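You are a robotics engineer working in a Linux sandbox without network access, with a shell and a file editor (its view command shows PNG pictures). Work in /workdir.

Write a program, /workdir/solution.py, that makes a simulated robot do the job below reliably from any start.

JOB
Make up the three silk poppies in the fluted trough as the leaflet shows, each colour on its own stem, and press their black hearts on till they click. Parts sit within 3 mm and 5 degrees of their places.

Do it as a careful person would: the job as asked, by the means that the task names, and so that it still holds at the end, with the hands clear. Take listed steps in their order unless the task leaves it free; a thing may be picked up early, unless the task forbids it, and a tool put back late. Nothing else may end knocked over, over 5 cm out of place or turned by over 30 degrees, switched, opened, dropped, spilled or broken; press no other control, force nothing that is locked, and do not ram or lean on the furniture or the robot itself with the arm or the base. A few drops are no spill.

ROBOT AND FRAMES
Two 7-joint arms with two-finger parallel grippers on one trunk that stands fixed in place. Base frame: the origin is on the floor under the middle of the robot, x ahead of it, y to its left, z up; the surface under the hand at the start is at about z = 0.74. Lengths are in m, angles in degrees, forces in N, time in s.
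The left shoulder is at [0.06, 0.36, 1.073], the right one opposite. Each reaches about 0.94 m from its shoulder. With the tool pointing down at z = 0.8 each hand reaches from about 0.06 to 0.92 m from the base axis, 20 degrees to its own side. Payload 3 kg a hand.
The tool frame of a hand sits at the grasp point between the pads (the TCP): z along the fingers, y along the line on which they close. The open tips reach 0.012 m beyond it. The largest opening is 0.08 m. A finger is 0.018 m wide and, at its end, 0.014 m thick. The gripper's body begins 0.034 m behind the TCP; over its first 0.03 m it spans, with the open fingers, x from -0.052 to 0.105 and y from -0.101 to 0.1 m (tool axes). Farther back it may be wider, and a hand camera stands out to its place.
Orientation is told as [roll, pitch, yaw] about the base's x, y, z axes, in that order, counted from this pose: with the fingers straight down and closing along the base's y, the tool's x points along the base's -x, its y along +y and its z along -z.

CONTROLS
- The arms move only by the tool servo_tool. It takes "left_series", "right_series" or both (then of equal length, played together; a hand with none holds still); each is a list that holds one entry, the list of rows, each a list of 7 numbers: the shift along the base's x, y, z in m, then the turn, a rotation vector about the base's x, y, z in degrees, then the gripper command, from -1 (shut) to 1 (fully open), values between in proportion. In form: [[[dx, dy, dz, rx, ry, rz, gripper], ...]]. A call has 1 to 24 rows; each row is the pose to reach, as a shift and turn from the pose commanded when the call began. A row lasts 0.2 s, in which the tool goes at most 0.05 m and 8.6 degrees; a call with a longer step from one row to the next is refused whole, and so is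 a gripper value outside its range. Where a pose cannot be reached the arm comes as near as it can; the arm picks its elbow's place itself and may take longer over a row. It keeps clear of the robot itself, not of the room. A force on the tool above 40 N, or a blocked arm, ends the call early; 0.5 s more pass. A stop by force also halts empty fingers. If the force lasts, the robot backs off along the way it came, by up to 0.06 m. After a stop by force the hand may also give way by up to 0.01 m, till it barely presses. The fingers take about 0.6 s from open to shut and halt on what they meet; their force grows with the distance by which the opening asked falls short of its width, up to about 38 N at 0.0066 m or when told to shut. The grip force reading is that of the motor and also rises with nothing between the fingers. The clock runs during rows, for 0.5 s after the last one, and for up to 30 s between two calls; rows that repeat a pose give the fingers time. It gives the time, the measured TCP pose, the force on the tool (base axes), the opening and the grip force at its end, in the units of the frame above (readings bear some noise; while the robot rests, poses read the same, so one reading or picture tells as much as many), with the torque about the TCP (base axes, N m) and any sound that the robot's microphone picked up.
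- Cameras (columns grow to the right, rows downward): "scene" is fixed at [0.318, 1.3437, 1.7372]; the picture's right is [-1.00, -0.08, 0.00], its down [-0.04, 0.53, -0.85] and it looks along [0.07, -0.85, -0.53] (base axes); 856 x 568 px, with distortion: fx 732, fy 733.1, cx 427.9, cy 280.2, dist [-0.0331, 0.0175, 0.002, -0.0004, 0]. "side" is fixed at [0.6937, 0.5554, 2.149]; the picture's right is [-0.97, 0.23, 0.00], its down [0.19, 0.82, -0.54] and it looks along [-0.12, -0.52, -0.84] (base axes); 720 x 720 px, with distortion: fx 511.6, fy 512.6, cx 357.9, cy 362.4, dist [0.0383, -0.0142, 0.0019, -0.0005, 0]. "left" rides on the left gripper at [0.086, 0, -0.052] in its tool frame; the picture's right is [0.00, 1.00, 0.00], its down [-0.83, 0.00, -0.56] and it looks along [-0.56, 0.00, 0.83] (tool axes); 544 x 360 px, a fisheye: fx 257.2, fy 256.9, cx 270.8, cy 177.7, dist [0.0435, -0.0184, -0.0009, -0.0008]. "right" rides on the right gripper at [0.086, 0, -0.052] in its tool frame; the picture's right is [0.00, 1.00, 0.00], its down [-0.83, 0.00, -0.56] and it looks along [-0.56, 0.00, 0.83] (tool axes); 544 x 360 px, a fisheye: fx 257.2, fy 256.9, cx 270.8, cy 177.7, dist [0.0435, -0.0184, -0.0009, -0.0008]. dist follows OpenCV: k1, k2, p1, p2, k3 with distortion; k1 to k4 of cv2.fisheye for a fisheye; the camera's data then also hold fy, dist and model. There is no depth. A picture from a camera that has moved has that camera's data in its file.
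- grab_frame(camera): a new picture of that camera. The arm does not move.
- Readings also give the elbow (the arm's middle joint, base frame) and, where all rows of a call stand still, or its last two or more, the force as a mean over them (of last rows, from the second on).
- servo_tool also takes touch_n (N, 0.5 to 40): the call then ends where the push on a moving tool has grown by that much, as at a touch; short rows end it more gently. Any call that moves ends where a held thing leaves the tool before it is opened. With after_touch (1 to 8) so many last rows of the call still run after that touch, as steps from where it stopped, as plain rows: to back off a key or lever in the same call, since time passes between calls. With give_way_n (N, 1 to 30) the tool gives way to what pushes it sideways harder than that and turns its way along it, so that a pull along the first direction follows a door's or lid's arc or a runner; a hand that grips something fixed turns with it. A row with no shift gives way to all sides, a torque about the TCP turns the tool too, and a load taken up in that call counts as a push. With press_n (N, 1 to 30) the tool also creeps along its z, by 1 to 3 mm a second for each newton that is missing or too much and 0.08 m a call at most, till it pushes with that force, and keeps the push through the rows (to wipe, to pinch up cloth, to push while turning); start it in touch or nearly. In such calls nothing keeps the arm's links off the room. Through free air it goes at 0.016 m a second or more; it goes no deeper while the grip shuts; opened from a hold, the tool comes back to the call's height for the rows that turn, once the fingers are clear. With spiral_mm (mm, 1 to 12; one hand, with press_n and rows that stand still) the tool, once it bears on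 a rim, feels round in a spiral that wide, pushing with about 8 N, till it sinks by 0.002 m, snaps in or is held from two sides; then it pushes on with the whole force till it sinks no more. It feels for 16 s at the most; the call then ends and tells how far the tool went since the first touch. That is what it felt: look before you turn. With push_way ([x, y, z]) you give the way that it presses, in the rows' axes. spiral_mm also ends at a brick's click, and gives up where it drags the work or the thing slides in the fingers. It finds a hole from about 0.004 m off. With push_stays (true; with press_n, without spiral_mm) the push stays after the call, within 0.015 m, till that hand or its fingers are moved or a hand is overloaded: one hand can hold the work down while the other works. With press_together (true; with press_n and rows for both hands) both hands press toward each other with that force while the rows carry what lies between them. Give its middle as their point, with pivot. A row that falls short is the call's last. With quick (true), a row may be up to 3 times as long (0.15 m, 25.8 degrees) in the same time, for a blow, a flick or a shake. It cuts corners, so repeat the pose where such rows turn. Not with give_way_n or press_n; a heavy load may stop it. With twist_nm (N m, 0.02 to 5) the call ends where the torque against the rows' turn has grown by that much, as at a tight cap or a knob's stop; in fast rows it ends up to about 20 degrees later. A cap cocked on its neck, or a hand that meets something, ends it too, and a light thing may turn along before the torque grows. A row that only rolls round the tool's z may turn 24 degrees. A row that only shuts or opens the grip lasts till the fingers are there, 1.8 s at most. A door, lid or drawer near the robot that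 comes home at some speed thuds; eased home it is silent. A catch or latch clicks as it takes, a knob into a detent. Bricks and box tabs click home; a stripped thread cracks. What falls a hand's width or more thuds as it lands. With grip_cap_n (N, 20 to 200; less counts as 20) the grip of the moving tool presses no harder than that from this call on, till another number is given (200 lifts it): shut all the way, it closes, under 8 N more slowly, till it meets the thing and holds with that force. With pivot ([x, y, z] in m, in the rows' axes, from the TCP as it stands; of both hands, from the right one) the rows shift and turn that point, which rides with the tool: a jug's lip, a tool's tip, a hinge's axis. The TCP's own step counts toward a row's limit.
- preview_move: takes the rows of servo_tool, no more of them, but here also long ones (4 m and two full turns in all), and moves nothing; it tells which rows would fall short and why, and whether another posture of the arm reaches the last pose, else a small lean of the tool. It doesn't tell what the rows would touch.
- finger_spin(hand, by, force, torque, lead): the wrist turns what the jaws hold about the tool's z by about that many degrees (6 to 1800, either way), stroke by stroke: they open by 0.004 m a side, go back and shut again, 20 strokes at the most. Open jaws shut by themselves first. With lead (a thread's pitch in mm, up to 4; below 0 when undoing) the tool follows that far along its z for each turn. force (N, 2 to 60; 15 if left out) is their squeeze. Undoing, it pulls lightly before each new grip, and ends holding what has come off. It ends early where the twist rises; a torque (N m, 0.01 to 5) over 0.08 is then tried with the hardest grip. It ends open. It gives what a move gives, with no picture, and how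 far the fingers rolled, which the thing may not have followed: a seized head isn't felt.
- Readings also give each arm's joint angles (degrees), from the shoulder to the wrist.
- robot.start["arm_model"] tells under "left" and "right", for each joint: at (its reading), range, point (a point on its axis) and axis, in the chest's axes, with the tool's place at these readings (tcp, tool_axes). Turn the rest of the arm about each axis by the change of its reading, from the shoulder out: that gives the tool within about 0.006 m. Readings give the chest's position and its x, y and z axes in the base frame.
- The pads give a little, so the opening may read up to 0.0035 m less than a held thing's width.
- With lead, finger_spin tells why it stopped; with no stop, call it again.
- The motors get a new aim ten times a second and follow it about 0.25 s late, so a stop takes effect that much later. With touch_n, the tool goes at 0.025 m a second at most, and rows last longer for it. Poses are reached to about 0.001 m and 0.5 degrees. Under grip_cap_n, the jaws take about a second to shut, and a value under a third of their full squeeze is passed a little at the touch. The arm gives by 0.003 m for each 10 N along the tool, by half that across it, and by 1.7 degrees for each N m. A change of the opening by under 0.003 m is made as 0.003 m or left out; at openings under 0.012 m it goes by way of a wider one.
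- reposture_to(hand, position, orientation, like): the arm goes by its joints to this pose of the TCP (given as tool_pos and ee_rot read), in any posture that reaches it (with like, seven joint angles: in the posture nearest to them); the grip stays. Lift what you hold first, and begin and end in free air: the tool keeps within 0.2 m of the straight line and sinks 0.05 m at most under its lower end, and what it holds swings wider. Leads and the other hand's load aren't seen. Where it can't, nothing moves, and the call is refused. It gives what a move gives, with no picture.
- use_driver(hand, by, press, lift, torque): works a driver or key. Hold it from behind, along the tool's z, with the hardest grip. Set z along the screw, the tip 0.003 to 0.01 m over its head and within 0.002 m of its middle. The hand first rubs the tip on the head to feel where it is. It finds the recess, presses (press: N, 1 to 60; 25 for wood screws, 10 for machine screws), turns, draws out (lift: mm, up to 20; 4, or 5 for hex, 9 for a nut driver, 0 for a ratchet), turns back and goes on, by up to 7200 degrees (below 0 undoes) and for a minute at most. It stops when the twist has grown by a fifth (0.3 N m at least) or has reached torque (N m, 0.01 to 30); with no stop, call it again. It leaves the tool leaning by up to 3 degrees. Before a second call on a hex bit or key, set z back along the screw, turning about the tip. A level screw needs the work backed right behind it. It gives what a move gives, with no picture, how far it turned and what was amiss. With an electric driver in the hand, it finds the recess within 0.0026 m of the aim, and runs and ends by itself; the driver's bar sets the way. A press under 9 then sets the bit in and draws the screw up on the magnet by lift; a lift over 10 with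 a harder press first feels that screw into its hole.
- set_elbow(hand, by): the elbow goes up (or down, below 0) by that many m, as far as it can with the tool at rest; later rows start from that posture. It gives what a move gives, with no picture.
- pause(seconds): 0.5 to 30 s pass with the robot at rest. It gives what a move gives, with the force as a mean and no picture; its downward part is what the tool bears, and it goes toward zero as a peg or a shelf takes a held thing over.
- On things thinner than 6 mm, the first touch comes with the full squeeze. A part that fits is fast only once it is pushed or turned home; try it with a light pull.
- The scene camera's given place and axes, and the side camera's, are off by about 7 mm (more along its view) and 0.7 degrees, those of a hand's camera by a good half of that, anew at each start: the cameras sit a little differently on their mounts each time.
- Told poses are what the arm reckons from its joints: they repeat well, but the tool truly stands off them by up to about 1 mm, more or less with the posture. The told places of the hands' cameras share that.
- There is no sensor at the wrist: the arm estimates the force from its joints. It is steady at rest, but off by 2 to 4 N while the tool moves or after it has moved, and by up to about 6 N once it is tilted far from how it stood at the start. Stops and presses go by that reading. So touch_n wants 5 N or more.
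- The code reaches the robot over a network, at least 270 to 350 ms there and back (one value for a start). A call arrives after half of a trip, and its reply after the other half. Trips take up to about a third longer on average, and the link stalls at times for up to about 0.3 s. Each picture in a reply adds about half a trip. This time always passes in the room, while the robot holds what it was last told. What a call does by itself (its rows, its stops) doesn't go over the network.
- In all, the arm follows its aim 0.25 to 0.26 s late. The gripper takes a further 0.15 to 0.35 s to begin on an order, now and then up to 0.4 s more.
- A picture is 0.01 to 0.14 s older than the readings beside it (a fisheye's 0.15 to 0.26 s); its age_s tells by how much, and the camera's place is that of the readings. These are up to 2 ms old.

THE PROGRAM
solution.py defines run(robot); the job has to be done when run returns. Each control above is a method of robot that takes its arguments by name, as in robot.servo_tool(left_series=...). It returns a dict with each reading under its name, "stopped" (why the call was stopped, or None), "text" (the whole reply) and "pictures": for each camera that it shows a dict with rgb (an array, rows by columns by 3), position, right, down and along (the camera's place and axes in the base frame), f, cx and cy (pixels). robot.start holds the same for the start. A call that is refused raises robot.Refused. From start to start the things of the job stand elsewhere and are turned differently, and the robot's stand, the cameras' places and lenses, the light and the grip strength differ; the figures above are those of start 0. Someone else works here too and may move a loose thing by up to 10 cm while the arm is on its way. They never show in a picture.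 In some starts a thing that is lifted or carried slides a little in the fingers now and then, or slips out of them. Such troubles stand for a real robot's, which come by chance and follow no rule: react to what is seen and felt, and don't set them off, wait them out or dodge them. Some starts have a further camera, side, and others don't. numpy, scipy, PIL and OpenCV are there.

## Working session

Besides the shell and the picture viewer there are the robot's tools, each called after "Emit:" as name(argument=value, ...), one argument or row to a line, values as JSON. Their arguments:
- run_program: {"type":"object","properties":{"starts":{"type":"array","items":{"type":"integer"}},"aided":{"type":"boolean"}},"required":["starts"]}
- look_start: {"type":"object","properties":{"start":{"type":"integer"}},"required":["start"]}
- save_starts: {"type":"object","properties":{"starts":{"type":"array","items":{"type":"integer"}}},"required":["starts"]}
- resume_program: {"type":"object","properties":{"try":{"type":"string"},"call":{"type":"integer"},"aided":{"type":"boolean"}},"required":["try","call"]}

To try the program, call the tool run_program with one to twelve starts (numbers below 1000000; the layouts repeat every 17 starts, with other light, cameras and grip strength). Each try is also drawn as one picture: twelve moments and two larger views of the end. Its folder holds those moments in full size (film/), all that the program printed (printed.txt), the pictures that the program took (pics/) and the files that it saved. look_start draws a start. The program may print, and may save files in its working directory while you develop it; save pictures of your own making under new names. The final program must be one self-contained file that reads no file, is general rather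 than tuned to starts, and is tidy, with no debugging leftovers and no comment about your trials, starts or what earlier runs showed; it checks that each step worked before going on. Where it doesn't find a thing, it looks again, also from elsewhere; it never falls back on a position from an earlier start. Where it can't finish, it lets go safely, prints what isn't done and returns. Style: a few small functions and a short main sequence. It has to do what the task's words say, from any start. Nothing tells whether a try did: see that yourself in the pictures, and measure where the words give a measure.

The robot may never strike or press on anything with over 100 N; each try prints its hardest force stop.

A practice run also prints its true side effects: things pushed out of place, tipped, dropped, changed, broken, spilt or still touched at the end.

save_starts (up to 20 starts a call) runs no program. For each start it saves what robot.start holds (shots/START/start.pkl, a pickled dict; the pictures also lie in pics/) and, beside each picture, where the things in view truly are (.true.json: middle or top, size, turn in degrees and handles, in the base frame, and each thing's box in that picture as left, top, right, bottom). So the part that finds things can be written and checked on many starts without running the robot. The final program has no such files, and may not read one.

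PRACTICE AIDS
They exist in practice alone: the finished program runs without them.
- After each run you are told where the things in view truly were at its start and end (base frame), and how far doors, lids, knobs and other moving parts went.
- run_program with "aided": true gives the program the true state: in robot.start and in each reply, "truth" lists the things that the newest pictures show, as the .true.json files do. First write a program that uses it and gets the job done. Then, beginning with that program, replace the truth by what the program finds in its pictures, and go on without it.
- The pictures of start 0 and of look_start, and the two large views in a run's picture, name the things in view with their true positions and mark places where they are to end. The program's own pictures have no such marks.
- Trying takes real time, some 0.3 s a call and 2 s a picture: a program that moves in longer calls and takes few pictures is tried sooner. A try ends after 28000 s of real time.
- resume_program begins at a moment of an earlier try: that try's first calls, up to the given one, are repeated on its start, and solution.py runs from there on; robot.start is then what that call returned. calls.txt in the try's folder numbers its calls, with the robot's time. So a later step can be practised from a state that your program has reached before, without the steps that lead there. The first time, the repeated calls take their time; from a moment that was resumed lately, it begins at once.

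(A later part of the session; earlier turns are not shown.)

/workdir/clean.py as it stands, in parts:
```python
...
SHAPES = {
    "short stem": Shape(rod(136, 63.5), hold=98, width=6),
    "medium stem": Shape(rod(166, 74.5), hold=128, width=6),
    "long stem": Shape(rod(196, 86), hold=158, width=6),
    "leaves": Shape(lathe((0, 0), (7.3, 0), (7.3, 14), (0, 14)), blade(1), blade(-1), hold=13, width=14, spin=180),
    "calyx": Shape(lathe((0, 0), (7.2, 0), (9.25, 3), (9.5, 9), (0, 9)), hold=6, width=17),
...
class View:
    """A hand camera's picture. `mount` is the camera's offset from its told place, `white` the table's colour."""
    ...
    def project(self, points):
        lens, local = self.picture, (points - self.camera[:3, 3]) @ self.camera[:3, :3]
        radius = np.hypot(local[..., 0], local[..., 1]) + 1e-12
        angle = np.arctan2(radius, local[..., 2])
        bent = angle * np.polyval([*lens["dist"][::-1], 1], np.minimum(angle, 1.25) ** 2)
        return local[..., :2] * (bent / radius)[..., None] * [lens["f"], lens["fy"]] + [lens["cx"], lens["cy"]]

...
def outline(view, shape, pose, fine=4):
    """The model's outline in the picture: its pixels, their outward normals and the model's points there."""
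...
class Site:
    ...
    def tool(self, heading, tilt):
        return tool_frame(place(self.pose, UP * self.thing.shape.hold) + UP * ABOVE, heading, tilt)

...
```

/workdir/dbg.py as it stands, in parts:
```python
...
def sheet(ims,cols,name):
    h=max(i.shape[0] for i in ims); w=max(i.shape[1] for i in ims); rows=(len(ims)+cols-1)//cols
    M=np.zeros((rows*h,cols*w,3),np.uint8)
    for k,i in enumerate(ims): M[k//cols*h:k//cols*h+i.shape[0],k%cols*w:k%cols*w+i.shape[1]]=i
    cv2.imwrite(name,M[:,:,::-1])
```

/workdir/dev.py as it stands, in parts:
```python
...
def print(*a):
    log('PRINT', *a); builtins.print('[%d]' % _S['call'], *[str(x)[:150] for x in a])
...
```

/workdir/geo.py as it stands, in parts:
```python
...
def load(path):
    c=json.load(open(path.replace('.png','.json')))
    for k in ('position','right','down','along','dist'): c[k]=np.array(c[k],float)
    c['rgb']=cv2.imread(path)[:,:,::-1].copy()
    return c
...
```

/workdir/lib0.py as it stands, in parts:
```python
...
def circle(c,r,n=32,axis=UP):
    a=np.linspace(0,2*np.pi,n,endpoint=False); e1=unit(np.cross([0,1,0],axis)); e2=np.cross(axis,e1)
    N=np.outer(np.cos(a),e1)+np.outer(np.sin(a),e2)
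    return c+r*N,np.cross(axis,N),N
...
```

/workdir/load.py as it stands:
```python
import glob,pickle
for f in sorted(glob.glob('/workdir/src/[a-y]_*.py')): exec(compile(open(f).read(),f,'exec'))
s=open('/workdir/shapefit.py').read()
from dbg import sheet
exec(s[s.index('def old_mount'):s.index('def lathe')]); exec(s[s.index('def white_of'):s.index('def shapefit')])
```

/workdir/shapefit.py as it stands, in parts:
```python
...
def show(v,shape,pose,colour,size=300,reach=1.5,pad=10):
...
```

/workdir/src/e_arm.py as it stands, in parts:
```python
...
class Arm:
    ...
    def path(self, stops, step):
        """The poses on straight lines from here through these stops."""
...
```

```bash
cd /workdir && cut -c1-200 runs/022_start3/log.txt | head -150
```

```text
[13 17s] SURVEY trough [730.0, -46.4, 740.0] y-101.5 l0.0 | green medium stem [858.5, 250.3, 743.4] y0.0 l1.9; green long stem [857.8, 302.0, 743.3] y0.0 l2.0; green short stem [857.8, 198.2, 743.1] y
[13 17s] PICK green medium stem left [858.5, 250.3, 743.4] y0.0 l1.9 h68 t30 room 17
[17 32s]   locate green medium stem 2 [860.0, 249.5, 744.1] y-0.0 l1.6 d [1.5, -0.8, 0.7] share 0.88
[21 38s]   grip green medium stem 1 [5.2, 1.5, -134.4] rot[0.7, -2.2, -68.2] d [1.5, 0.1, 0.1] share 0.82 gap 6.0
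[22 40s]  DROP [713.1, -129.7, 758.0] y-104.0 l0.0 h-36 t28 room 22
[26 47s]   grip green medium stem 2 [-1.2, 0.5, -134.0] rot[0.3, 0.5, -68.2] d [-0.7, -1.0, 0.5] share 0.92 gap 6.0
[26 47s]   locate white eyelet 2 [713.6, -129.2, 791.7] y0.0 l0.0 d [0.5, 0.5, -0.8] share 1.00
[28 49s]   grip green medium stem 3 [-0.4, 0.5, -133.9] rot[0.2, 0.1, -68.2] d [-0.1, -0.1, 0.1] share 0.89 gap 6.0
[28 49s]   locate white eyelet 3 [713.6, -129.2, 791.8] y0.0 l0.0 d [0.5, 0.6, -0.7] share 0.98
[30 52s]    lag -0.7 F [0.2, -1.1, -0.6]
[30 52s]   PECK green medium stem [0.0, 0.0]
[35 58s]   SEAT green medium stem [716.2, -129.7, 755.9] y-104.0 l0.4 d [2.5, -0.5, -2.5] score 0.71 share 0.77 yaw err -0.0
[35 58s] PICK green long stem left [857.8, 302.0, 743.3] y0.0 l2.0 h-4 t15 room 24
[39 66s]   locate green long stem 2 [859.9, 302.4, 743.1] y-0.0 l2.1 d [2.0, 0.3, -0.2] share 0.93
[43 71s]   grip green long stem 1 [-0.5, 3.7, -164.0] rot[1.2, 0.2, 4.1] d [1.7, -0.2, 0.1] share 0.91 gap 7.0
[44 73s]  DROP [730.0, -46.4, 758.0] y-28.0 l0.0 h-32 t15 room 24
[48 79s]   grip green long stem 2 [-0.1, 0.5, -163.8] rot[0.2, 0.0, 4.1] d [0.0, -3.2, 0.2] share 0.88 gap 7.0
[48 79s]   locate white eyelet 2 [730.5, -45.8, 791.5] y0.0 l0.0 d [0.5, 0.7, -1.0] share 1.00
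[50 81s]   grip green long stem 3 [0.2, 0.3, -163.7] rot[0.1, -0.1, 4.1] d [-0.1, -0.1, 0.1] share 0.86 gap 7.0
[50 81s]   locate white eyelet 3 [730.6, -45.8, 791.6] y0.0 l0.0 d [0.6, 0.6, -0.9] share 0.99
[52 84s]    lag 3.8 F [-1.6, -0.2, 6.7]
[55 87s]    lag -0.2 F [-0.6, -1.8, 0.9]
[55 87s]   PECK green long stem [1.2, 0.0]
[60 94s]   SEAT green long stem [733.4, -46.7, 755.9] y-28.0 l0.4 d [1.9, -0.2, -2.2] score 0.81 share 0.83 yaw err -0.0
[60 94s] PICK green short stem left [857.8, 198.2, 743.1] y0.0 l0.3 h-12 t15 room 24
[64 100s]   locate green short stem 2 [859.8, 198.1, 743.1] y0.0 l0.6 d [2.0, -0.1, 0.0] share 0.86
[68 106s]   grip green short stem 1 [-1.2, 0.4, -105.0] rot[0.3, 0.4, 12.2] d [0.3, 0.4, 0.1] share 0.80 gap 6.2
[69 108s]  DROP [746.8, 36.9, 758.0] y-32.0 l0.0 h-44 t15 room 23
[73 112s]   grip green short stem 2 [0.5, 0.3, -105.1] rot[0.2, -0.6, 12.2] d [0.9, -0.1, -0.1] share 0.83 gap 6.2
[73 112s]   locate white eyelet 2 [747.9, 37.5, 792.4] y0.0 l0.0 d [1.1, 0.7, -0.1] share 1.00
[75 114s]   grip green short stem 3 [-0.9, 0.3, -105.0] rot[0.2, 0.1, 12.2] d [-0.3, -0.0, 0.1] share 0.83 gap 6.2
[75 114s]   locate white eyelet 3 [747.9, 37.5, 792.5] y0.0 l0.0 d [1.0, 0.6, -0.0] share 0.98
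[77 116s]    lag 3.0 F [-1.6, -0.1, 6.8]
[80 120s]    lag 0.2 F [-1.2, -2.0, 1.2]
[80 120s]   PECK green short stem [1.2, 0.0]
[85 127s]   SEAT green short stem [748.6, 36.0, 756.7] y-32.0 l0.1 d [-0.1, -0.6, -2.3] score 0.65 share 0.70 yaw err -0.0
[85 127s] PICK green leaves left [655.5, 348.3, 739.6] y5.1 l0.0 h9 t15 room 24
[89 140s]   locate green leaves 2 [657.7, 348.8, 740.4] y5.1 l0.0 d [2.2, 0.5, 0.8] share 0.74
[93 147s]   grip green leaves 1 [-0.3, -0.0, -20.4] rot[0.0, 0.3, -4.2] d [0.1, -0.0, 0.1] share 0.85 gap 14.0
[94 149s]  DROP [716.7, -128.6, 881.9] y-76.5 l0.0 h-72 t15 room 23
[98 156s]   grip green leaves 2 [-0.7, -0.1, -21.2] rot[-0.1, 1.8, -7.0] d [-0.4, -0.1, -0.8] share 0.69 gap 13.9
[98 156s]   locate green medium stem 2 [713.6, -130.2, 757.9] y-104.0 l0.3 d [-2.6, -0.5, 2.0] share 0.68
[100 158s]   grip green leaves 3 [-0.0, -0.1, -21.2] rot[-0.3, -0.0, -7.2] d [-0.0, -0.0, 0.0] share 0.73 gap 13.9
[100 158s]   locate green medium stem 3 [713.7, -130.1, 757.5] y-104.0 l0.1 d [0.1, 0.1, -0.4] share 0.52
[102 161s]    lag -0.5 F [-0.3, -0.5, 0.5]
[102 161s]   PECK green leaves [0.0, 0.0]
[103 164s]    ! stopped in row 8 (left hand): the force on the tool changed by as much as was asked; the commanded pose now lies on the row's line, as far along as the tool got []
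[107 171s]   SEAT green leaves [716.6, -128.9, 832.4] y-70.1 l0.3 d [2.7, 1.0, -1.6] score 0.46 share 0.75 yaw err 6.4
[107 171s] PICK green leaves left [751.5, 245.0, 739.3] y165.7 l0.0 h-14 t15 room 21
[111 185s]   locate green leaves 2 [755.0, 245.1, 739.7] y165.8 l0.0 d [3.5, 0.1, 0.4] share 0.77
[115 190s]   grip green leaves 1 [0.2, -0.1, -19.6] rot[-0.3, 0.2, 179.9] d [0.1, -0.0, 0.4] share 0.86 gap 14.3
[116 192s]  DROP [734.6, -46.1, 911.9] y103.5 l0.0 h-76 t15 room 23
[120 199s]   grip green leaves 2 [0.2, -0.1, -20.1] rot[-0.2, 0.4, -178.9] d [-0.1, -0.0, -0.5] share 0.62 gap 14.3
[120 199s]   locate green long stem 2 [730.8, -45.2, 757.5] y-28.0 l0.3 d [-2.6, 1.4, 1.6] share 0.49
[122 202s]   grip green leaves 3 [0.3, -0.1, -20.0] rot[-0.1, 0.0, -179.0] d [0.0, -0.0, 0.1] share 0.60 gap 14.3
[122 202s]   locate green long stem 3 [730.9, -45.3, 757.6] y-28.0 l0.2 d [0.1, -0.1, 0.1] share 0.54
[124 205s]    lag 0.2 F [0.2, 0.2, 0.7]
[124 205s]   PECK green leaves [0.0, 0.0]
[125 208s]    ! stopped in row 8 (left hand): the force on the tool changed by as much as was asked; the commanded pose now lies on the row's line, as far along as the tool got []
[129 215s]   SEAT green leaves [729.8, -49.5, 845.3] y110.1 l0.3 d [-1.2, -3.8, -0.3] score 0.17 share 0.21 yaw err 6.5
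[129 215s] PICK green leaves left [756.9, 159.5, 739.2] y117.3 l0.0 h-51 t15 room 23
[133 229s]   locate green leaves 2 [760.1, 159.2, 740.1] y117.0 l0.0 d [3.2, -0.4, 0.9] share 0.69
[137 234s]   grip green leaves 1 [-0.5, -0.5, -19.1] rot[0.0, 0.3, 169.6] d [0.0, -0.5, 0.1] share 0.39 gap 14.0
[138 237s]  DROP [748.8, 35.8, 852.7] y103.5 l0.0 h-66 t15 room 23
[142 242s]   grip green leaves 2 [-0.8, -0.2, -19.6] rot[-0.1, 1.6, 170.4] d [-0.4, 0.3, -0.5] share 0.65 gap 14.0
[142 242s]   locate green short stem 2 [747.9, 37.6, 757.1] y-32.0 l0.3 d [-0.7, 1.5, 0.4] share 0.44
[144 244s]   grip green leaves 3 [-0.3, -0.2, -19.6] rot[-0.4, 0.1, 170.4] d [-0.1, -0.0, 0.0] share 0.63 gap 14.0
[144 244s]   locate green short stem 3 [748.1, 37.3, 757.6] y-32.0 l0.2 d [0.2, -0.2, 0.5] share 0.50
[146 247s]    lag 0.3 F [0.3, -1.7, 0.5]
[146 247s]   PECK green leaves [0.0, 0.0]
[151 255s]   SEAT green leaves [751.2, 36.1, 820.0] y100.4 l0.3 d [3.0, -1.1, -3.1] score 0.62 share 0.74 yaw err -3.1
[151 255s] PICK green calyx left [769.0, 302.2, 739.5] y-0.9 l0.0 h-5 t15 room 24
[155 272s]   locate green calyx 2 [772.9, 302.3, 739.5] y-0.9 l0.0 d [3.8, 0.1, 0.1] share 0.97
[159 276s]   grip green calyx 1 [0.1, -0.1, -14.5] rot[-0.0, 0.0, 4.2] d [0.1, -0.0, 0.3] share 0.91 gap 17.3
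[160 279s]  DROP [714.0, -129.8, 899.5] y-65.5 l0.0 h-70 t15 room 23
[164 287s]   grip green calyx 2 [-0.0, -0.1, -14.5] rot[0.0, 0.8, 4.2] d [-0.1, 0.0, 0.1] share 0.95 gap 17.3
[164 287s]   locate green medium stem 2 [713.2, -129.1, 756.8] y-104.0 l0.4 d [-0.5, 1.0, -0.7] share 0.53
[166 290s]   grip green calyx 3 [0.2, -0.0, -14.5] rot[0.1, 0.0, 4.2] d [-0.0, 0.0, 0.0] share 0.96 gap 17.3
[166 290s]   locate green medium stem 3 [713.1, -129.0, 757.2] y-104.0 l0.4 d [-0.0, 0.0, 0.4] share 0.49
[168 293s]    lag -0.1 F [-0.2, -0.8, -0.1]
[168 293s]   PECK green calyx [0.0, 0.0]
[173 301s]   SEAT green calyx [715.8, -129.9, 894.4] y-65.5 l0.1 d [2.0, -0.2, -1.8] score 0.70 share 0.79 yaw err -0.0
[173 301s] PICK green calyx left [625.5, 179.0, 739.3] y-1.1 l0.0 h11 t5 room 20
[177 315s]   locate green calyx 2 [627.9, 179.5, 739.0] y-1.1 l0.0 d [2.4, 0.6, -0.3] share 0.91
[181 320s]   grip green calyx 1 [0.3, -0.2, -13.7] rot[-0.1, -0.0, -11.9] d [0.1, -0.2, 0.3] share 0.84 gap 17.3
[182 322s]  DROP [731.1, -46.1, 929.6] y-41.5 l0.0 h-30 t5 room 22
[186 327s]   grip green calyx 2 [0.3, -0.1, -13.7] rot[-0.2, 0.6, -11.9] d [-0.1, 0.1, 0.0] share 0.89 gap 17.3
[186 327s]   locate green long stem 2 [731.5, -45.8, 757.1] y-28.0 l0.1 d [0.6, -0.4, -0.5] share 0.56
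[188 330s]   grip green calyx 3 [0.4, -0.0, -13.6] rot[-0.3, -0.1, -11.9] d [-0.0, 0.0, 0.0] share 0.89 gap 17.3
[188 330s]   locate green long stem 3 [730.5, -45.7, 757.1] y-28.0 l0.4 d [-1.0, 0.0, -0.0] share 0.57
[190 333s]    lag 0.5 F [0.1, -2.6, 0.5]
[190 333s]   PECK green calyx [0.0, 0.0]
[195 339s]   SEAT green calyx [730.7, -45.9, 925.7] y-41.5 l0.2 d [-0.8, 0.3, -0.4] score 0.79 share 0.84 yaw err -0.0
[195 339s] PICK green calyx left [671.0, 179.9, 739.5] y-0.4 l0.0 h-64 t15 room 23
[199 354s]   locate green calyx 2 [673.1, 182.2, 739.5] y-0.4 l0.0 d [2.1, 2.3, -0.0] share 0.96
[203 358s]   grip green calyx 1 [-0.3, 0.1, -14.5] rot[0.0, 0.0, 64.1] d [0.1, 0.1, 0.2] share 0.84 gap 16.7
[204 360s]  DROP [748.3, 37.0, 869.6] y10.5 l0.0 h-54 t15 room 23
[208 365s]   grip green calyx 2 [-0.4, 0.0, -14.4] rot[0.1, 0.7, 64.1] d [-0.1, -0.1, 0.0] share 0.88 gap 16.7
[208 365s]   locate green short stem 2 [748.7, 37.2, 757.0] y-32.0 l0.3 d [0.6, -0.1, -0.6] share 0.47
[210 367s]   grip green calyx 3 [-0.2, -0.0, -14.4] rot[0.1, 0.1, 64.1] d [-0.0, -0.1, 0.0] share 0.85 gap 16.7
[210 367s]   locate green short stem 3 [748.1, 37.5, 757.4] y-32.0 l0.5 d [-0.6, 0.3, 0.3] share 0.49
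[212 370s]    lag -0.9 F [0.2, -1.4, 0.1]
[212 370s]   PECK green calyx [0.0, 0.0]
[217 377s]   SEAT green calyx [748.8, 36.7, 865.0] y10.5 l0.1 d [0.2, -0.0, -1.3] score 0.74 share 0.79 yaw err -0.0
[217 377s] PICK blue ring right [778.1, -240.5, 739.3] y39.0 l0.0 h71 t15 room 22
[222 394s]   locate blue ring 2 [779.9, -238.1, 739.1] y-33.6 l0.0 d [1.8, 2.4, -0.2] share 0.77
[226 399s]   grip blue ring 1 [-0.9, 0.0, -18.9] rot[-0.3, -0.4, -105.6] d [-0.0, 0.0, 0.5] share 0.64 gap 54.2
[227 401s]  DROP [713.9, -129.9, 907.2] y-29.5 l0.0 h76 t14 room 22
[231 406s]   grip blue ring 2 [-0.7, 0.0, -19.5] rot[-0.0, -1.9, -105.4] d [0.3, 0.0, -0.6] share 0.68 gap 54.2
[231 406s] PRINT blue poppy, ring: the green medium stem is not where it was
[246 429s] SURVEY trough [730.0, -46.4, 740.0] y-101.5 l0.0 | blue ring [779.9, -238.1, 739.1] y-33.6 l0.0; cream ring [836.8, -448.1, 739.8] y6.5 l0.0; red ring [818.9, -330.9, 739.4] y-0.6 l0.0; blu
[246 429s]  DROP [713.9, -129.9, 907.2] y-29.5 l0.0 h76 t12 room 22
[250 445s]   grip blue ring 2 [-1.3, 0.0, -19.4] rot[0.0, -0.4, -105.6] d [-0.1, -0.0, 0.0] share 0.69 gap 54.2
[250 445s] PRINT blue poppy, ring: the green medium stem is not where it was
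[265 467s] SURVEY trough [730.0, -46.4, 740.0] y-101.5 l0.0 | blue ring [779.9, -238.1, 739.1] y-33.6 l0.0; cream ring [837.2, -448.2, 739.8] y5.2 l0.0; red ring [818.8, -331.1, 739.3] y-1.6 l0.0; blu
[265 467s]  DROP [713.9, -129.9, 907.2] y-29.5 l0.0 h76 t12 room 22
[269 484s]   grip blue ring 2 [-1.6, 0.0, -18.3] rot[0.1, 0.9, -106.3] d [-0.2, 0.0, 1.1] share 0.10 gap 53.4
[269 484s] PRINT blue poppy, ring: the green medium stem is not where it was
[284 506s] SURVEY trough [730.0, -46.4, 740.0] y-101.5 l0.0 | blue ring [779.9, -238.1, 739.1] y-33.6 l0.0; cream ring [837.4, -448.8, 739.6] y10.4 l0.0; red ring [819.1, -330.9, 739.2] y-2.3 l0.0; bl
[284 506s]  DROP [713.9, -129.9, 907.2] y-29.5 l0.0 h77 t14 room 22
[288 523s]   grip blue ring 2 [-1.4, 0.0, -18.4] rot[0.1, 0.3, -106.5] d [0.0, -0.0, -0.0] share 0.10 gap 53.4
[288 523s] PRINT blue poppy, ring: the green medium stem is not where it was
[303 544s] SURVEY trough [730.0, -46.4, 740.0] y-101.5 l0.0 | blue ring [779.9, -238.1, 739.1] y-33.6 l0.0; cream ring [837.3, -448.8, 739.7] y11.3 l0.0; red ring [818.9, -331.2, 739.4] y-0.8 l0.0; bl
[303 544s]  DROP [713.9, -129.9, 907.2] y-29.5 l0.0 h77 t14 room 22
[307 562s]   grip blue ring 2 [-1.3, 0.0, -18.5] rot[0.1, 0.0, -107.0] d [-0.0, -0.0, -0.1] share 0.09 gap 53.4
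[307 562s] PRINT blue poppy, ring: the green medium stem is not where it was
[322 584s] SURVEY trough [730.0, -46.4, 740.0] y-101.5 l0.0 | blue ring [779.9, -238.1, 739.1] y-33.6 l0.0; cream ring [837.0, -448.4, 739.9] y5.6 l0.0; red ring [818.9, -331.2, 739.4] y0.1 l0.0; blue
[322 584s]  DROP [713.9, -129.9, 907.2] y-29.5 l0.0 h78 t14 room 22
[326 602s]   grip blue ring 2 [-1.3, -0.1, -18.5] rot[0.1, 0.2, -108.7] d [-0.0, -0.1, -0.0] share 0.09 gap 53.4
[326 602s] PRINT blue poppy, ring: the green medium stem is not where it was
[341 624s] SURVEY trough [730.0, -46.4, 740.0] y-101.5 l0.0 | blue ring [779.9, -238.1, 739.1] y-33.6 l0.0; cream ring [837.4, -448.9, 739.6] y11.6 l0.0; red ring [819.4, -331.0, 739.2] y-0.6 l0.0; bl
[341 624s]  DROP [713.9, -129.9, 907.2] y-29.5 l0.0 h79 t14 room 22
[345 640s]   grip blue ring 2 [-1.5, -0.1, -20.7] rot[0.1, 1.2, -110.9] d [-0.2, -0.1, -2.2] share 0.10 gap 53.3
[345 640s] PRINT blue poppy, ring: the green medium stem is not where it was
[360 662s] SURVEY trough [730.0, -46.4, 740.0] y-101.5 l0.0 | blue ring [779.9, -238.1, 739.1] y-33.6 l0.0; cream ring [836.9, -448.6, 740.0] y10.9 l0.0; red ring [818.9, -331.2, 739.5] y-0.9 l0.0; bl
[360 662s] PRINT Not finished: the ring of the blue poppy is not in place
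```

```bash
cd /workdir && cat shapefit.py | head -60; cat dbg.py | head -40; ls runs/022_start9 runs/022_start9/pics | head -30
```

```text
import pickle,sys
exec(open('src/a_geometry.py').read()); exec(open('src/c_camera.py').read())
from types import SimpleNamespace as NS
from dbg import sheet
def old_mount(m):
    C=np.eye(4); C[:3,:3]=CAMERA_AXES.T; C[:3,3]=CAMERA_AT
    D=np.eye(4); D[:3,:3]=Rotation.from_rotvec(m[3:]).as_matrix().T; D[:3,3]=m[:3]
    return C@D@np.linalg.inv(C)
def lathe(profile,n=28):
    r,z=np.array(profile,float).T; a=np.linspace(0,2*np.pi,n+1)
    return np.stack([np.outer(r,np.cos(a)),np.outer(r,np.sin(a)),np.outer(z,a*0+1)],-1)
def mesh(*grids):
    V=[];Q=[];k=0
    for g in grids:
        i=k+np.arange(g[...,0].size).reshape(g.shape[:2]); k+=i.size
        V.append(g.reshape(-1,3)/1000); Q.append(np.stack([i[:-1,:-1],i[:-1,1:],i[1:,1:],i[1:,:-1]],-1).reshape(-1,4))
    return NS(points=np.concatenate(V),quads=np.concatenate(Q),hold=0.01)
def white_of(v):
    s=v.rgb[60:300,120:420].reshape(-1,3); b=s.sum(1); return np.median(s[b>np.percentile(b,70)],0)
def show(v,shape,pose,colour,size=300,reach=1.5,pad=10):
    uv,n,_=outline(v,shape,pose); off,w=edges(v,colour,uv,n,reach); ok=v.sees(uv)>0
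    if not ok.any(): ok[:]=True
    c=(uv[ok].min(0)+uv[ok].max(0))/2; half=(uv[ok].max(0)-uv[ok].min(0)).max()/2+pad; s=size/(2*half)
    M=np.array([[-s,0,size/2+s*c[0]],[0,-s,size/2+s*c[1]]])
    im=cv2.warpAffine(v.rgb,M,(size,size),flags=cv2.INTER_CUBIC); im=(255*(np.clip(im,0,255)/255)**0.6).astype(np.uint8)
    for p,q,k,o in zip(uv,uv+off[:,None]*n,w,ok):
        a=M@[*p,1]; b=M@[*q,1]
        if k>0.2: cv2.circle(im,(int(b[0]*8),int(b[1]*8)),9,(255,255,0),-1,cv2.LINE_AA,3)
        cv2.circle(im,(int(a[0]*8),int(a[1]*8)),6,(0,255,255) if o else (255,0,255),-1,cv2.LINE_AA,3)
    return im
def shapefit(views,colour,build,x0,sd,pose,reaches,reg=None,viewsd=0.15):
    """build(x)->shape ; per-view image shifts are free to viewsd px"""
    x=x0=np.array(x0,float); sd=np.array(sd,float); n=len(x); nv=len(views); y=np.zeros(2*nv)
    for reach in reaches:
        S=build(x); Sd=[build(x+d).points for d in np.diag(sd*1e-3)]; J=[];r=[];W=[]
        for k,v in enumerate(views):
            uv,nn,pts=outline(v,S,pose); i=cKDTree(S.points).query(pts)[1]; off,w=edges(v,colour,uv,nn,reach); u=v.project(place(pose,S.points[i]))
            j=np.zeros((len(uv),n+2*nv)); j[:,:n]=np.array([((v.project(place(pose,P[i]))-u)*nn).sum(1)/1e-3 for P in Sd]).T; j[:,n+2*k:n+2*k+2]=nn*viewsd
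            J.append(j); r.append(off); W.append(w)
        J,r,W=map(np.concatenate,(J,r,W)); wt=W; Pm=np.eye(n+2*nv)
        if reg is not None: Pm[:n,:n]+=reg*np.outer(sd,sd)
        for it in range(8):
            d=np.linalg.solve(J.T@(J*wt[:,None])/0.25+Pm,J.T@(wt*r)/0.25-Pm@np.r_[(x-x0)/sd,y*0]); e=r-J@d; wt=W/(1+(e/(0.3*reach))**2)
        x=x+sd*d[:n]
    print('share',np.mean((np.abs(e)<0.6)&(W>0.2)).round(2),'med',np.median(np.abs(e[W>0.2])).round(3))
    return x
def petals(x):
    hub,r,z,rim,wob=x[:2],x[2:6],x[6:10],x[10:70],x[70:90]
    a=np.linspace(0,2*np.pi,61); rim=np.r_[rim,rim[0]]; u=np.linspace(0,1,8)[:,None]*rim; k=np.linspace(0,1,4)
    R=np.polyval(np.polyfit(k,r,3),u)+u*np.interp(a,a[:60:3],wob,period=2*np.pi); Z=np.polyval(np.polyfit(k,z,3),u)
    return mesh(lathe([(0,0),(hub[0],0),(hub[0],hub[1]),(0,hub[1])]),np.stack([R*np.cos(a),R*np.sin(a),Z],-1))
def smooth(n,w):
    D=np.eye(n)*2-np.roll(np.eye(n),1,1)-np.roll(np.eye(n),-1,1); return D.T@D*w
if __name__=='__main__':
    from scipy.optimize import least_squares
    e=pickle.load(open('runs/018_start9/e.pkl','rb')); old=pickle.load(open('petal.pkl','rb')); out={}; ims=[]
    for kind,colour,c,yaw,hz in (('ring','red',(0.785,-0.326,0.74),-73,0.005),('cup','blue',(0.589,-0.337,0.74),-32,0.004)):
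        vs=[View(p,0.08,old_mount(e['mR']),np.ones(3)) for p in e[kind]]; w=np.max([white_of(v) for v in vs],0); print(w)
        for v in vs: v.white=w
        # hole by its dark middle
import numpy as np, cv2
def overlay(item,size=400,pad=12,flip=True):
    v,uv,(tg,n,w)=item
    ok=v.inside(uv); c=(uv[ok].min(0)+uv[ok].max(0))/2; half=(uv[ok].max(0)-uv[ok].min(0)).max()/2+pad; s=size/(2*half)
    M=np.array([[s,0,size/2-s*c[0]],[0,s,size/2-s*c[1]]])
    im=cv2.warpAffine(v.rgb,M,(size,size),flags=cv2.INTER_CUBIC); im=(255*(np.clip(im,0,255)/255)**0.6).astype(np.uint8)
    for p,q,k in zip(uv,tg,w):
        a=M@[*p,1]; b=M@[*q,1]
        if k>0.3: cv2.circle(im,(int(b[0]*8),int(b[1]*8)),10,(255,0,0),-1,cv2.LINE_AA,3)
        cv2.circle(im,(int(a[0]*8),int(a[1]*8)),7,(0,255,255),-1,cv2.LINE_AA,3)
    return im[::-1,::-1].copy() if flip else im
def sheet(ims,cols,name):
    h=max(i.shape[0] for i in ims); w=max(i.shape[1] for i in ims); rows=(len(ims)+cols-1)//cols
    M=np.zeros((rows*h,cols*w,3),np.uint8)
    for k,i in enumerate(ims): M[k//cols*h:k//cols*h+i.shape[0],k%cols*w:k%cols*w+i.shape[1]]=i
    cv2.imwrite(name,M[:,:,::-1])
runs/022_start9:
calls.txt
film
film.png
fits.pkl
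log.txt
pics
printed.txt
solution.py

runs/022_start9/pics:
000_left.json
000_left.png
000_right.json
000_right.png
000_scene.json
000_scene.png
000_side.json
000_side.png
003_left.json
003_left.png
006_left.json
006_left.png
008_left.json
008_left.png
011_right.json
011_right.png
014_right.json
014_right.png
016_right.json
```

```bash
cd /workdir && head -30 runs/022_start9/calls.txt | cut -c1-120; ls runs/022_start9/pics | grep png | head -30 | tr '\n' ' '; python3 -c "
import pickle
F=pickle.load(open('runs/022_start9/fits.pkl','rb'))
for i,f in enumerate(F[:40]): print(i,f['call'],f['who'],f['kind'],[v['picture'].get('call') for v in f['views']],round(f['share'],2))
print(F[3]['views'][0]['picture'].keys())"
```

```text
1 2.2 s servo_tool
2 4.7 s servo_tool
3 5.0 s grab_frame
4 7.1 s servo_tool
5 7.5 s grab_frame
6 9.6 s servo_tool
7 10.1 s grab_frame
8 13.4 s servo_tool
9 13.7 s grab_frame
10 16.1 s servo_tool
11 16.5 s grab_frame
12 18.8 s servo_tool
13 19.1 s grab_frame
14 32.6 s servo_tool
15 33.0 s grab_frame
16 34.6 s servo_tool
17 34.9 s grab_frame
18 36.3 s servo_tool
19 38.2 s servo_tool
20 39.9 s servo_tool
21 40.2 s grab_frame
22 42.1 s servo_tool
23 48.4 s servo_tool
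24 48.8 s grab_frame
25 50.6 s servo_tool
26 51.0 s grab_frame
27 53.5 s servo_tool
28 53.8 s grab_frame
29 55.2 s servo_tool
30 56.7 s servo_tool
000_left.png 000_right.png 000_scene.png 000_side.png 003_left.png 006_left.png 008_left.png 011_right.png 014_right.png 016_right.png 019_left.png 021_left.png 026_left.png 030_left.png 032_left.png 035_left.png 044_left.png 047_left.png 049_left.png 054_left.png 058_left.png 060_left.png 062_left.png 083_left.png 085_left.png 087_left.png 130_left.png 133_left.png 135_left.png 137_right.png 0 7 camera_mount pads [3, 5, 7] 0.66
1 13 camera_mount pads [9, 11, 13] 0.67
2 17 locate medium stem [15, 17] 0.9
3 21 feel_grip medium stem [21] 0.87
4 26 feel_grip medium stem [24, 26] 0.94
5 26 locate eyelet [24, 26] 1.0
6 28 feel_grip medium stem [24, 26, 28] 0.92
7 28 locate eyelet [24, 26, 28] 1.0
8 35 check_seat medium stem [35] 0.69
9 39 locate long stem [37, 39] 0.9
10 43 feel_grip long stem [43] 0.91
11 48 feel_grip long stem [46, 48] 0.83
12 48 locate eyelet [46, 48] 1.0
13 50 feel_grip long stem [46, 48, 50] 0.81
14 50 locate eyelet [46, 48, 50] 0.98
15 69 feel_grip long stem [67, 69] 0.83
16 69 locate eyelet [67, 69] 1.0
17 71 feel_grip long stem [67, 69, 71] 0.83
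18 71 locate eyelet [67, 69, 71] 0.98
19 122 feel_grip long stem [120, 122] 0.81
20 122 locate eyelet [120, 122] 1.0
21 124 feel_grip long stem [120, 122, 124] 0.82
22 124 locate eyelet [120, 122, 124] 0.99
23 131 check_seat long stem [131] 0.04
24 135 locate short stem [133, 135] 0.88
25 139 feel_grip short stem [139] 0.82
26 144 feel_grip short stem [142, 144] 0.77
27 144 locate eyelet [142, 144] 1.0
28 146 feel_grip short stem [142, 144, 146] 0.74
29 146 locate eyelet [142, 144, 146] 0.99
30 156 check_seat short stem [156] 0.74
31 160 locate leaves [158, 160] 0.88
32 164 feel_grip leaves [164] 0.89
33 170 feel_grip leaves [168, 170] 0.8
34 170 locate medium stem [168, 170] 0.65
35 172 feel_grip leaves [168, 170, 172] 0.78
36 172 locate medium stem [168, 170, 172] 0.64
37 179 check_seat leaves [179] 0.68
38 183 locate leaves [181, 183] 0.87
39 187 feel_grip leaves [187] 0.82
dict_keys(['position', 'right', 'down', 'along', 'f', 'cx', 'cy', 'fy', 'dist', 'model', 'age_s', 'call'])
```

```bash
cd /workdir && cat > vf.py <<'E'
from load import *
import sys,os,re
def runfits(run):
    d=glob.glob('/workdir/runs/%s*'%run)[0] if not os.path.isdir('/workdir/runs/'+run) else '/workdir/runs/'+run
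    calls=[int(l.split()[0]) for l in open(d+'/calls.txt') if 'grab_frame' in l]
    pics=sorted([p for p in glob.glob(d+'/pics/*.png') if not os.path.basename(p).startswith('000')],key=lambda p:int(os.path.basename(p).split('_')[0]))
    name=dict(zip(calls,pics)); F=pickle.load(open(d+'/fits.pkl','rb'))
    def mk(dd):
        v=View.__new__(View); v.__dict__.update(dd); v.picture=dict(dd['picture']); v.picture['rgb']=cv2.imread(name[v.picture['call']])[:,:,::-1].copy()
        v.rgb=v.picture['rgb'].astype(np.float32); v.tints={}; v.clear=cv2.imdecode(dd['clear'],0); return v
    for f in F: f['get']=(lambda f=f:[mk(x) for x in f['views']])
    return F,name
if __name__=='__main__':
    F,name=runfits(sys.argv[1]); ims=[]; size=int(os.environ.get('SZ',400))
    for a in sys.argv[2:]:
        if a=='list':
            for i,f in enumerate(F): print(i,f['call'],f['who'],f['kind'],[v['picture'].get('call') for v in f['views']],round(f['share'],2))
        elif a[0]=='p': ims.append((255*(cv2.imread(name[int(a[1:])])[::-1,::-1,::-1]/255)**0.6).astype(np.uint8))
        else:
            f=F[int(a)]
            for v in f['get'](): ims.append(show(v,SHAPES[f['kind']],f['out'],f['colour'],size))
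    if ims: sheet(ims,min(len(ims),int(os.environ.get('COLS',3))),'v/o.png')
E
python3 vf.py 022_start9 13 14
```

```text
(no output)
```

View /workdir/v/o.png

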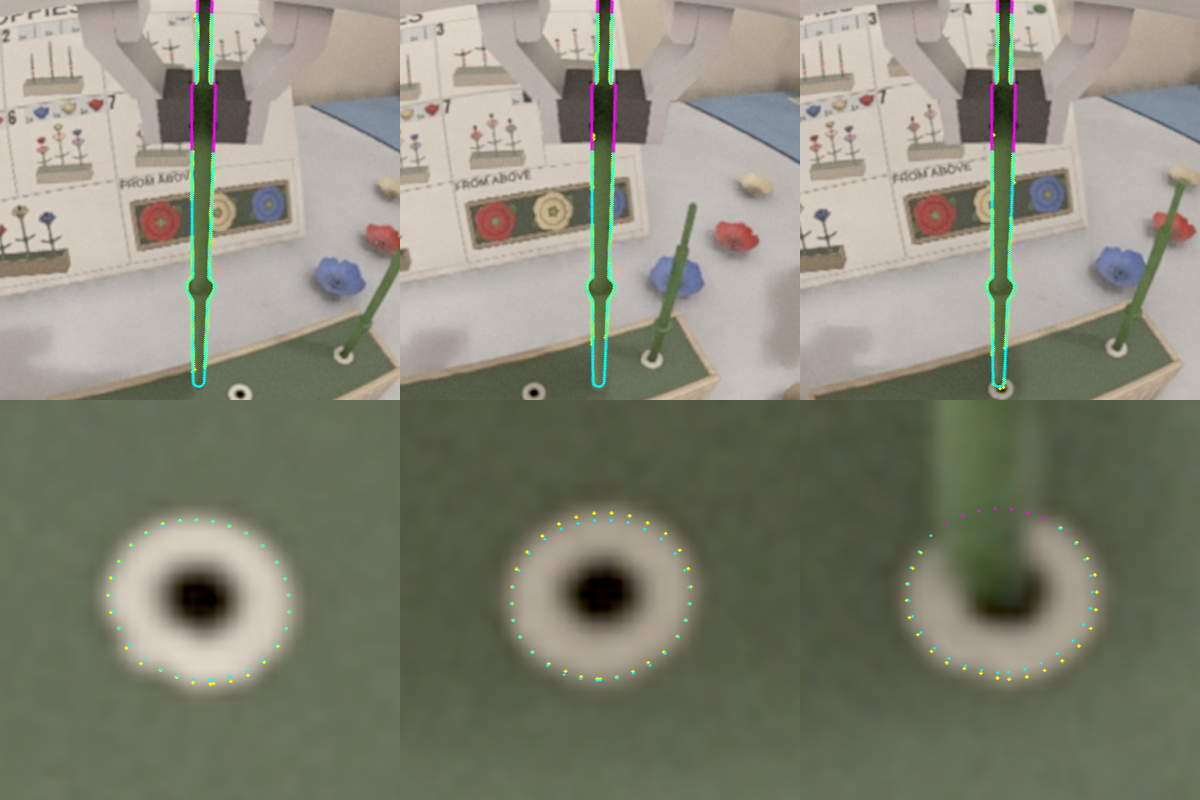

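```bash
cd /workdir && cat > t1.py <<'E'
from vf import *
def zoom(v,c,half,models,size=400):
    s=size/(2*half); M=np.array([[-s,0,size/2+s*c[0]],[0,-s,size/2+s*c[1]]])
    im=cv2.warpAffine(v.rgb,M,(size,size),flags=cv2.INTER_CUBIC); im=(255*(np.clip(im,0,255)/255)**0.6).astype(np.uint8)
    for vv,shape,pose,col in models:
        for p in outline(vv,shape,pose)[0]:
            a=M@[*p,1]; cv2.circle(im,(int(a[0]*8),int(a[1]*8)),10,col,-1,cv2.LINE_AA,3)
    return im
if __name__=='__main__':
  ims=[]
  for run,prs in (('022_start9',[(6,7),(13,14),(17,18),(21,22),(28,29)]),('022_start3',[(6,7),(13,14),(20,21)])):
    F,_=runfits(run)
    for a,b in prs:
        va,vb=F[a]['get']()[-1],F[b]['get']()[-1]
        c=vb.project(F[b]['out'][:3,3]); print(run,a,F[a]['kind'],np.round(va.project(F[a]['out'][:3,3])-c,2), np.round(vb.tool[:3,3]*1000,1))
        ims.append(zoom(vb,c+[0,4],18,[(va,SHAPES[F[a]['kind']],F[a]['out'],(255,255,0)),(vb,SHAPES['eyelet'],F[b]['out'],(0,255,255))],300))
  sheet(ims,4,'v/o.png')
E
python3 t1.py
```

```text
022_start9 6 medium stem [-2.44  5.18] [ 695.8 -117.8  935.1]
022_start9 13 long stem [1.51 4.41] [713.5 -31.7 966.5]
022_start9 17 long stem [-0.22  3.61] [712.9 -32.5 964.4]
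022_start9 21 long stem [0.97 4.16] [712.3 -31.4 966.2]
022_start9 28 short stem [-0.11  6.6 ] [730.8  50.6 906.5]
022_start3 6 medium stem [0.18 7.03] [ 713.9 -129.9  933.6]
022_start3 13 long stem [0.2 3. ] [729.6 -45.5 962.6]
022_start3 20 short stem [1.92 6.1 ] [748.4  37.6 905.1]
```

View /workdir/v/o.png

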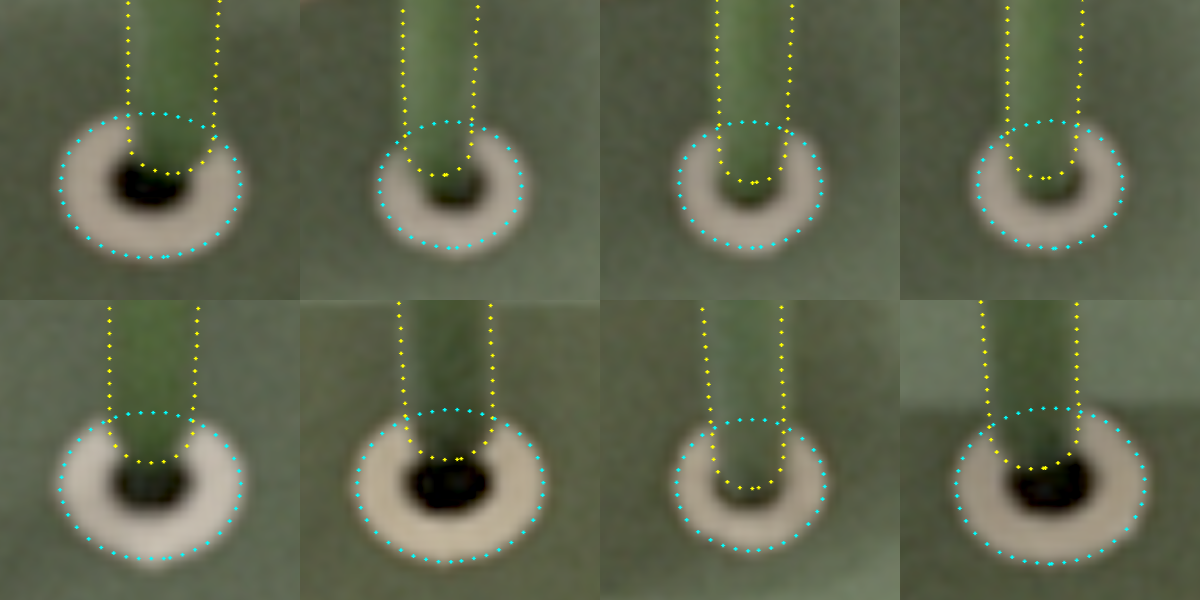

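```bash
cd /workdir && python3 vf.py 022_start3 list | sed -n '70,100p' | awk '{printf "%s; ", $0}'; cat > t2.py <<'E'
from t1 import *
F,name=runfits('022_start3')
ims=[]
i=[k for k,f in enumerate(F) if f['call']==231]; print(i)
for k in i:
    f=F[k]
    for v in f['get'](): ims.append(show(v,SHAPES[f['kind']],f['out'],f['colour'],400))
k=[k for k,f in enumerate(F) if f['call']==269][0]; f=F[k]
for v in f['get'](): ims.append(show(v,SHAPES[f['kind']],f['out'],f['colour'],400))
sheet(ims,3,'v/o.png')
E
python3 t2.py
```

```text
69 222 locate ring [220, 222] 0.77; 70 226 feel_grip ring [226] 0.64; 71 231 feel_grip ring [229, 231] 0.68; 72 231 locate medium stem [229, 231] 0.24; 73 250 feel_grip ring [248, 250] 0.69; 74 250 locate medium stem [248, 250] 0.22; 75 269 feel_grip ring [267, 269] 0.1; 76 269 locate medium stem [267, 269] 0.22; 77 288 feel_grip ring [286, 288] 0.1; 78 288 locate medium stem [286, 288] 0.21; 79 307 feel_grip ring [305, 307] 0.09; 80 307 locate medium stem [305, 307] 0.24; 81 326 feel_grip ring [324, 326] 0.09; 82 326 locate medium stem [324, 326] 0.21; 83 345 feel_grip ring [343, 345] 0.1; 84 345 locate medium stem [343, 345] 0.21; [71, 72]
```

View /workdir/v/o.png

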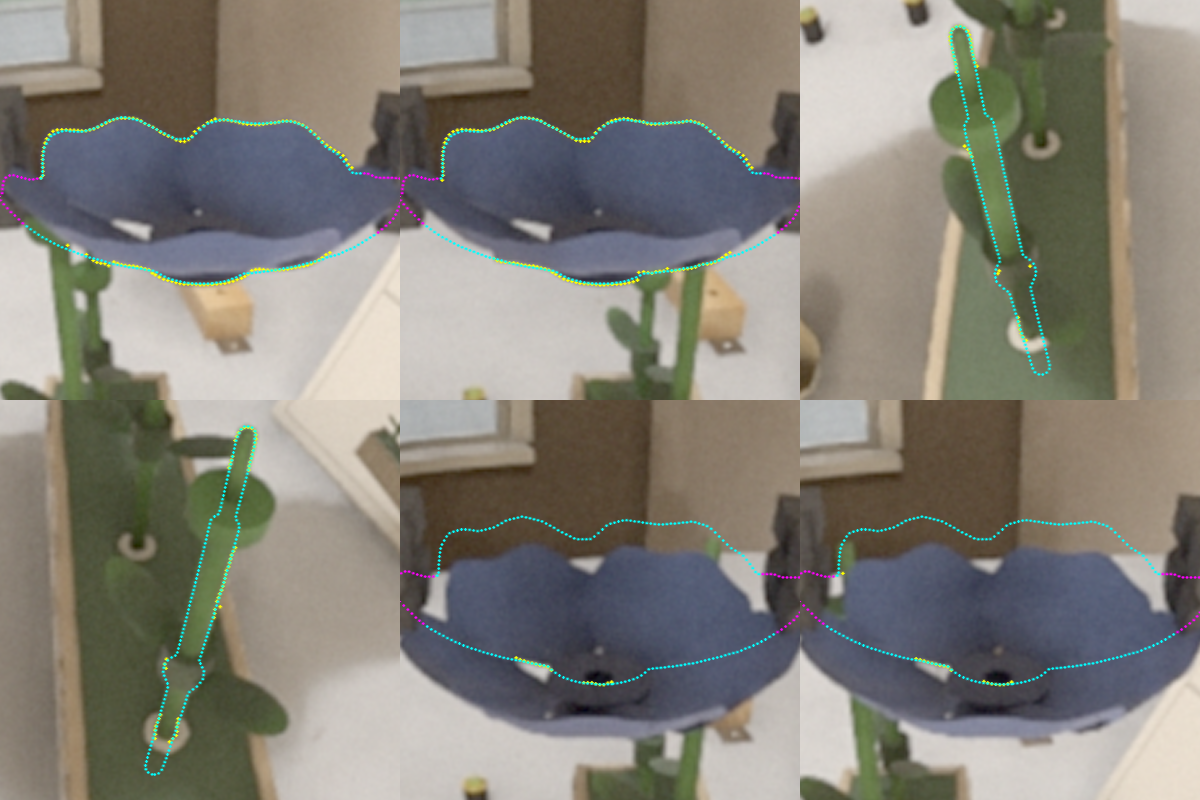

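```bash
cd /workdir && python3 -c "
import cv2
im=cv2.imread('v/leaf016.png'); print(im.shape)"; cat geo.py | head -50; ls runs | tr '\n' ' '
```

```text
(1000, 1400, 3)
import numpy as np, cv2, json, pickle
def load(path):
    c=json.load(open(path.replace('.png','.json')))
    for k in ('position','right','down','along','dist'): c[k]=np.array(c[k],float)
    c['rgb']=cv2.imread(path)[:,:,::-1].copy()
    return c
def Rm(c): return np.array([c['right'],c['down'],c['along']],float)
def K(c): return np.array([[c['f'],0,c['cx']],[0,c['fy'],c['cy']],[0,0,1.]])
def rays(c,uv):
    uv=np.asarray(uv,float).reshape(-1,1,2)
    if c['model']=='fisheye': n=cv2.fisheye.undistortPoints(uv,K(c),np.array(c['dist'],float))
    else: n=cv2.undistortPoints(uv,K(c),np.array(c['dist'],float))
    d=np.c_[n.reshape(-1,2),np.ones(len(n))]@Rm(c)
    return d/np.linalg.norm(d,axis=1)[:,None]
def onz(c,uv,z):
    d=rays(c,uv); return c['position']+d*((z-c['position'][2])/d[:,2])[:,None]
def proj(c,P):
    P=np.asarray(P,float); q=(P-c['position'])@Rm(c).T
    k=c['dist']
    if c['model']=='fisheye':
        r=np.hypot(q[...,0],q[...,1])+1e-12; t=np.arctan2(r,q[...,2]); t2=t*t
        s=t*(1+t2*(k[0]+t2*(k[1]+t2*(k[2]+t2*k[3]))))/r
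        return np.stack([c['cx']+c['f']*s*q[...,0],c['cy']+c['fy']*s*q[...,1]],-1)
    x=q[...,0]/q[...,2]; y=q[...,1]/q[...,2]; r2=x*x+y*y; s=1+r2*(k[0]+r2*(k[1]+r2*k[4]))
    xd=x*s+2*k[2]*x*y+k[3]*(r2+2*x*x); yd=y*s+k[2]*(r2+2*y*y)+2*k[3]*x*y
    return np.stack([c['cx']+c['f']*xd,c['cy']+c['fy']*yd],-1)
def tri(obs):
    A=np.zeros((3,3)); b=np.zeros(3)
    for c,uv in obs:
        d=rays(c,uv)[0]; M=np.eye(3)-np.outer(d,d); A+=M; b+=M@c['position']
    return np.linalg.solve(A,b)
def plane(c,o,ex,ey,w,h,res,grid=None):
    """resample picture on a plane; o is the centre; ex right, ey up"""
    u,v=np.meshgrid((np.arange(w)-(w-1)/2)*res,-(np.arange(h)-(h-1)/2)*res)
    m=proj(c,np.array(o,float)+u[...,None]*np.array(ex,float)+v[...,None]*np.array(ey,float)).astype(np.float32)
    im=cv2.remap(c['rgb'],m[...,0],m[...,1],cv2.INTER_CUBIC)
    if grid:
        g=grid/res
        for k in range(-60,61):
            x=int(round((w-1)/2+k*g)); y=int(round((h-1)/2+k*g)); L=12 if k==0 else 6
            if 0<=x<w: im[:L,x]=(255,0,0); im[-L:,x]=(255,0,0)
            if 0<=y<h: im[y,:L]=(255,0,0); im[y,-L:]=(255,0,0)
    return im
def save(name,im): cv2.imwrite(name,np.ascontiguousarray(im[:,:,::-1]))
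def gam(im,g=0.6): return (255*(im/255.)**g).astype(np.uint8)
002_start0 003_start0 004_start9 005_start9 006_start9 007_start9 008_start9 009_start9 010_start9 011_start9 012_start9 013_start9 014_start9 015_start9 016_start9 017_start9 018_start9 019_start102 019_start103 019_start104 019_start105 019_start106 019_start107 019_start108 019_start109 019_start110 019_start112 019_start114 019_start116 020_start9 021_start3 021_start9 022_start3 022_start9 
```

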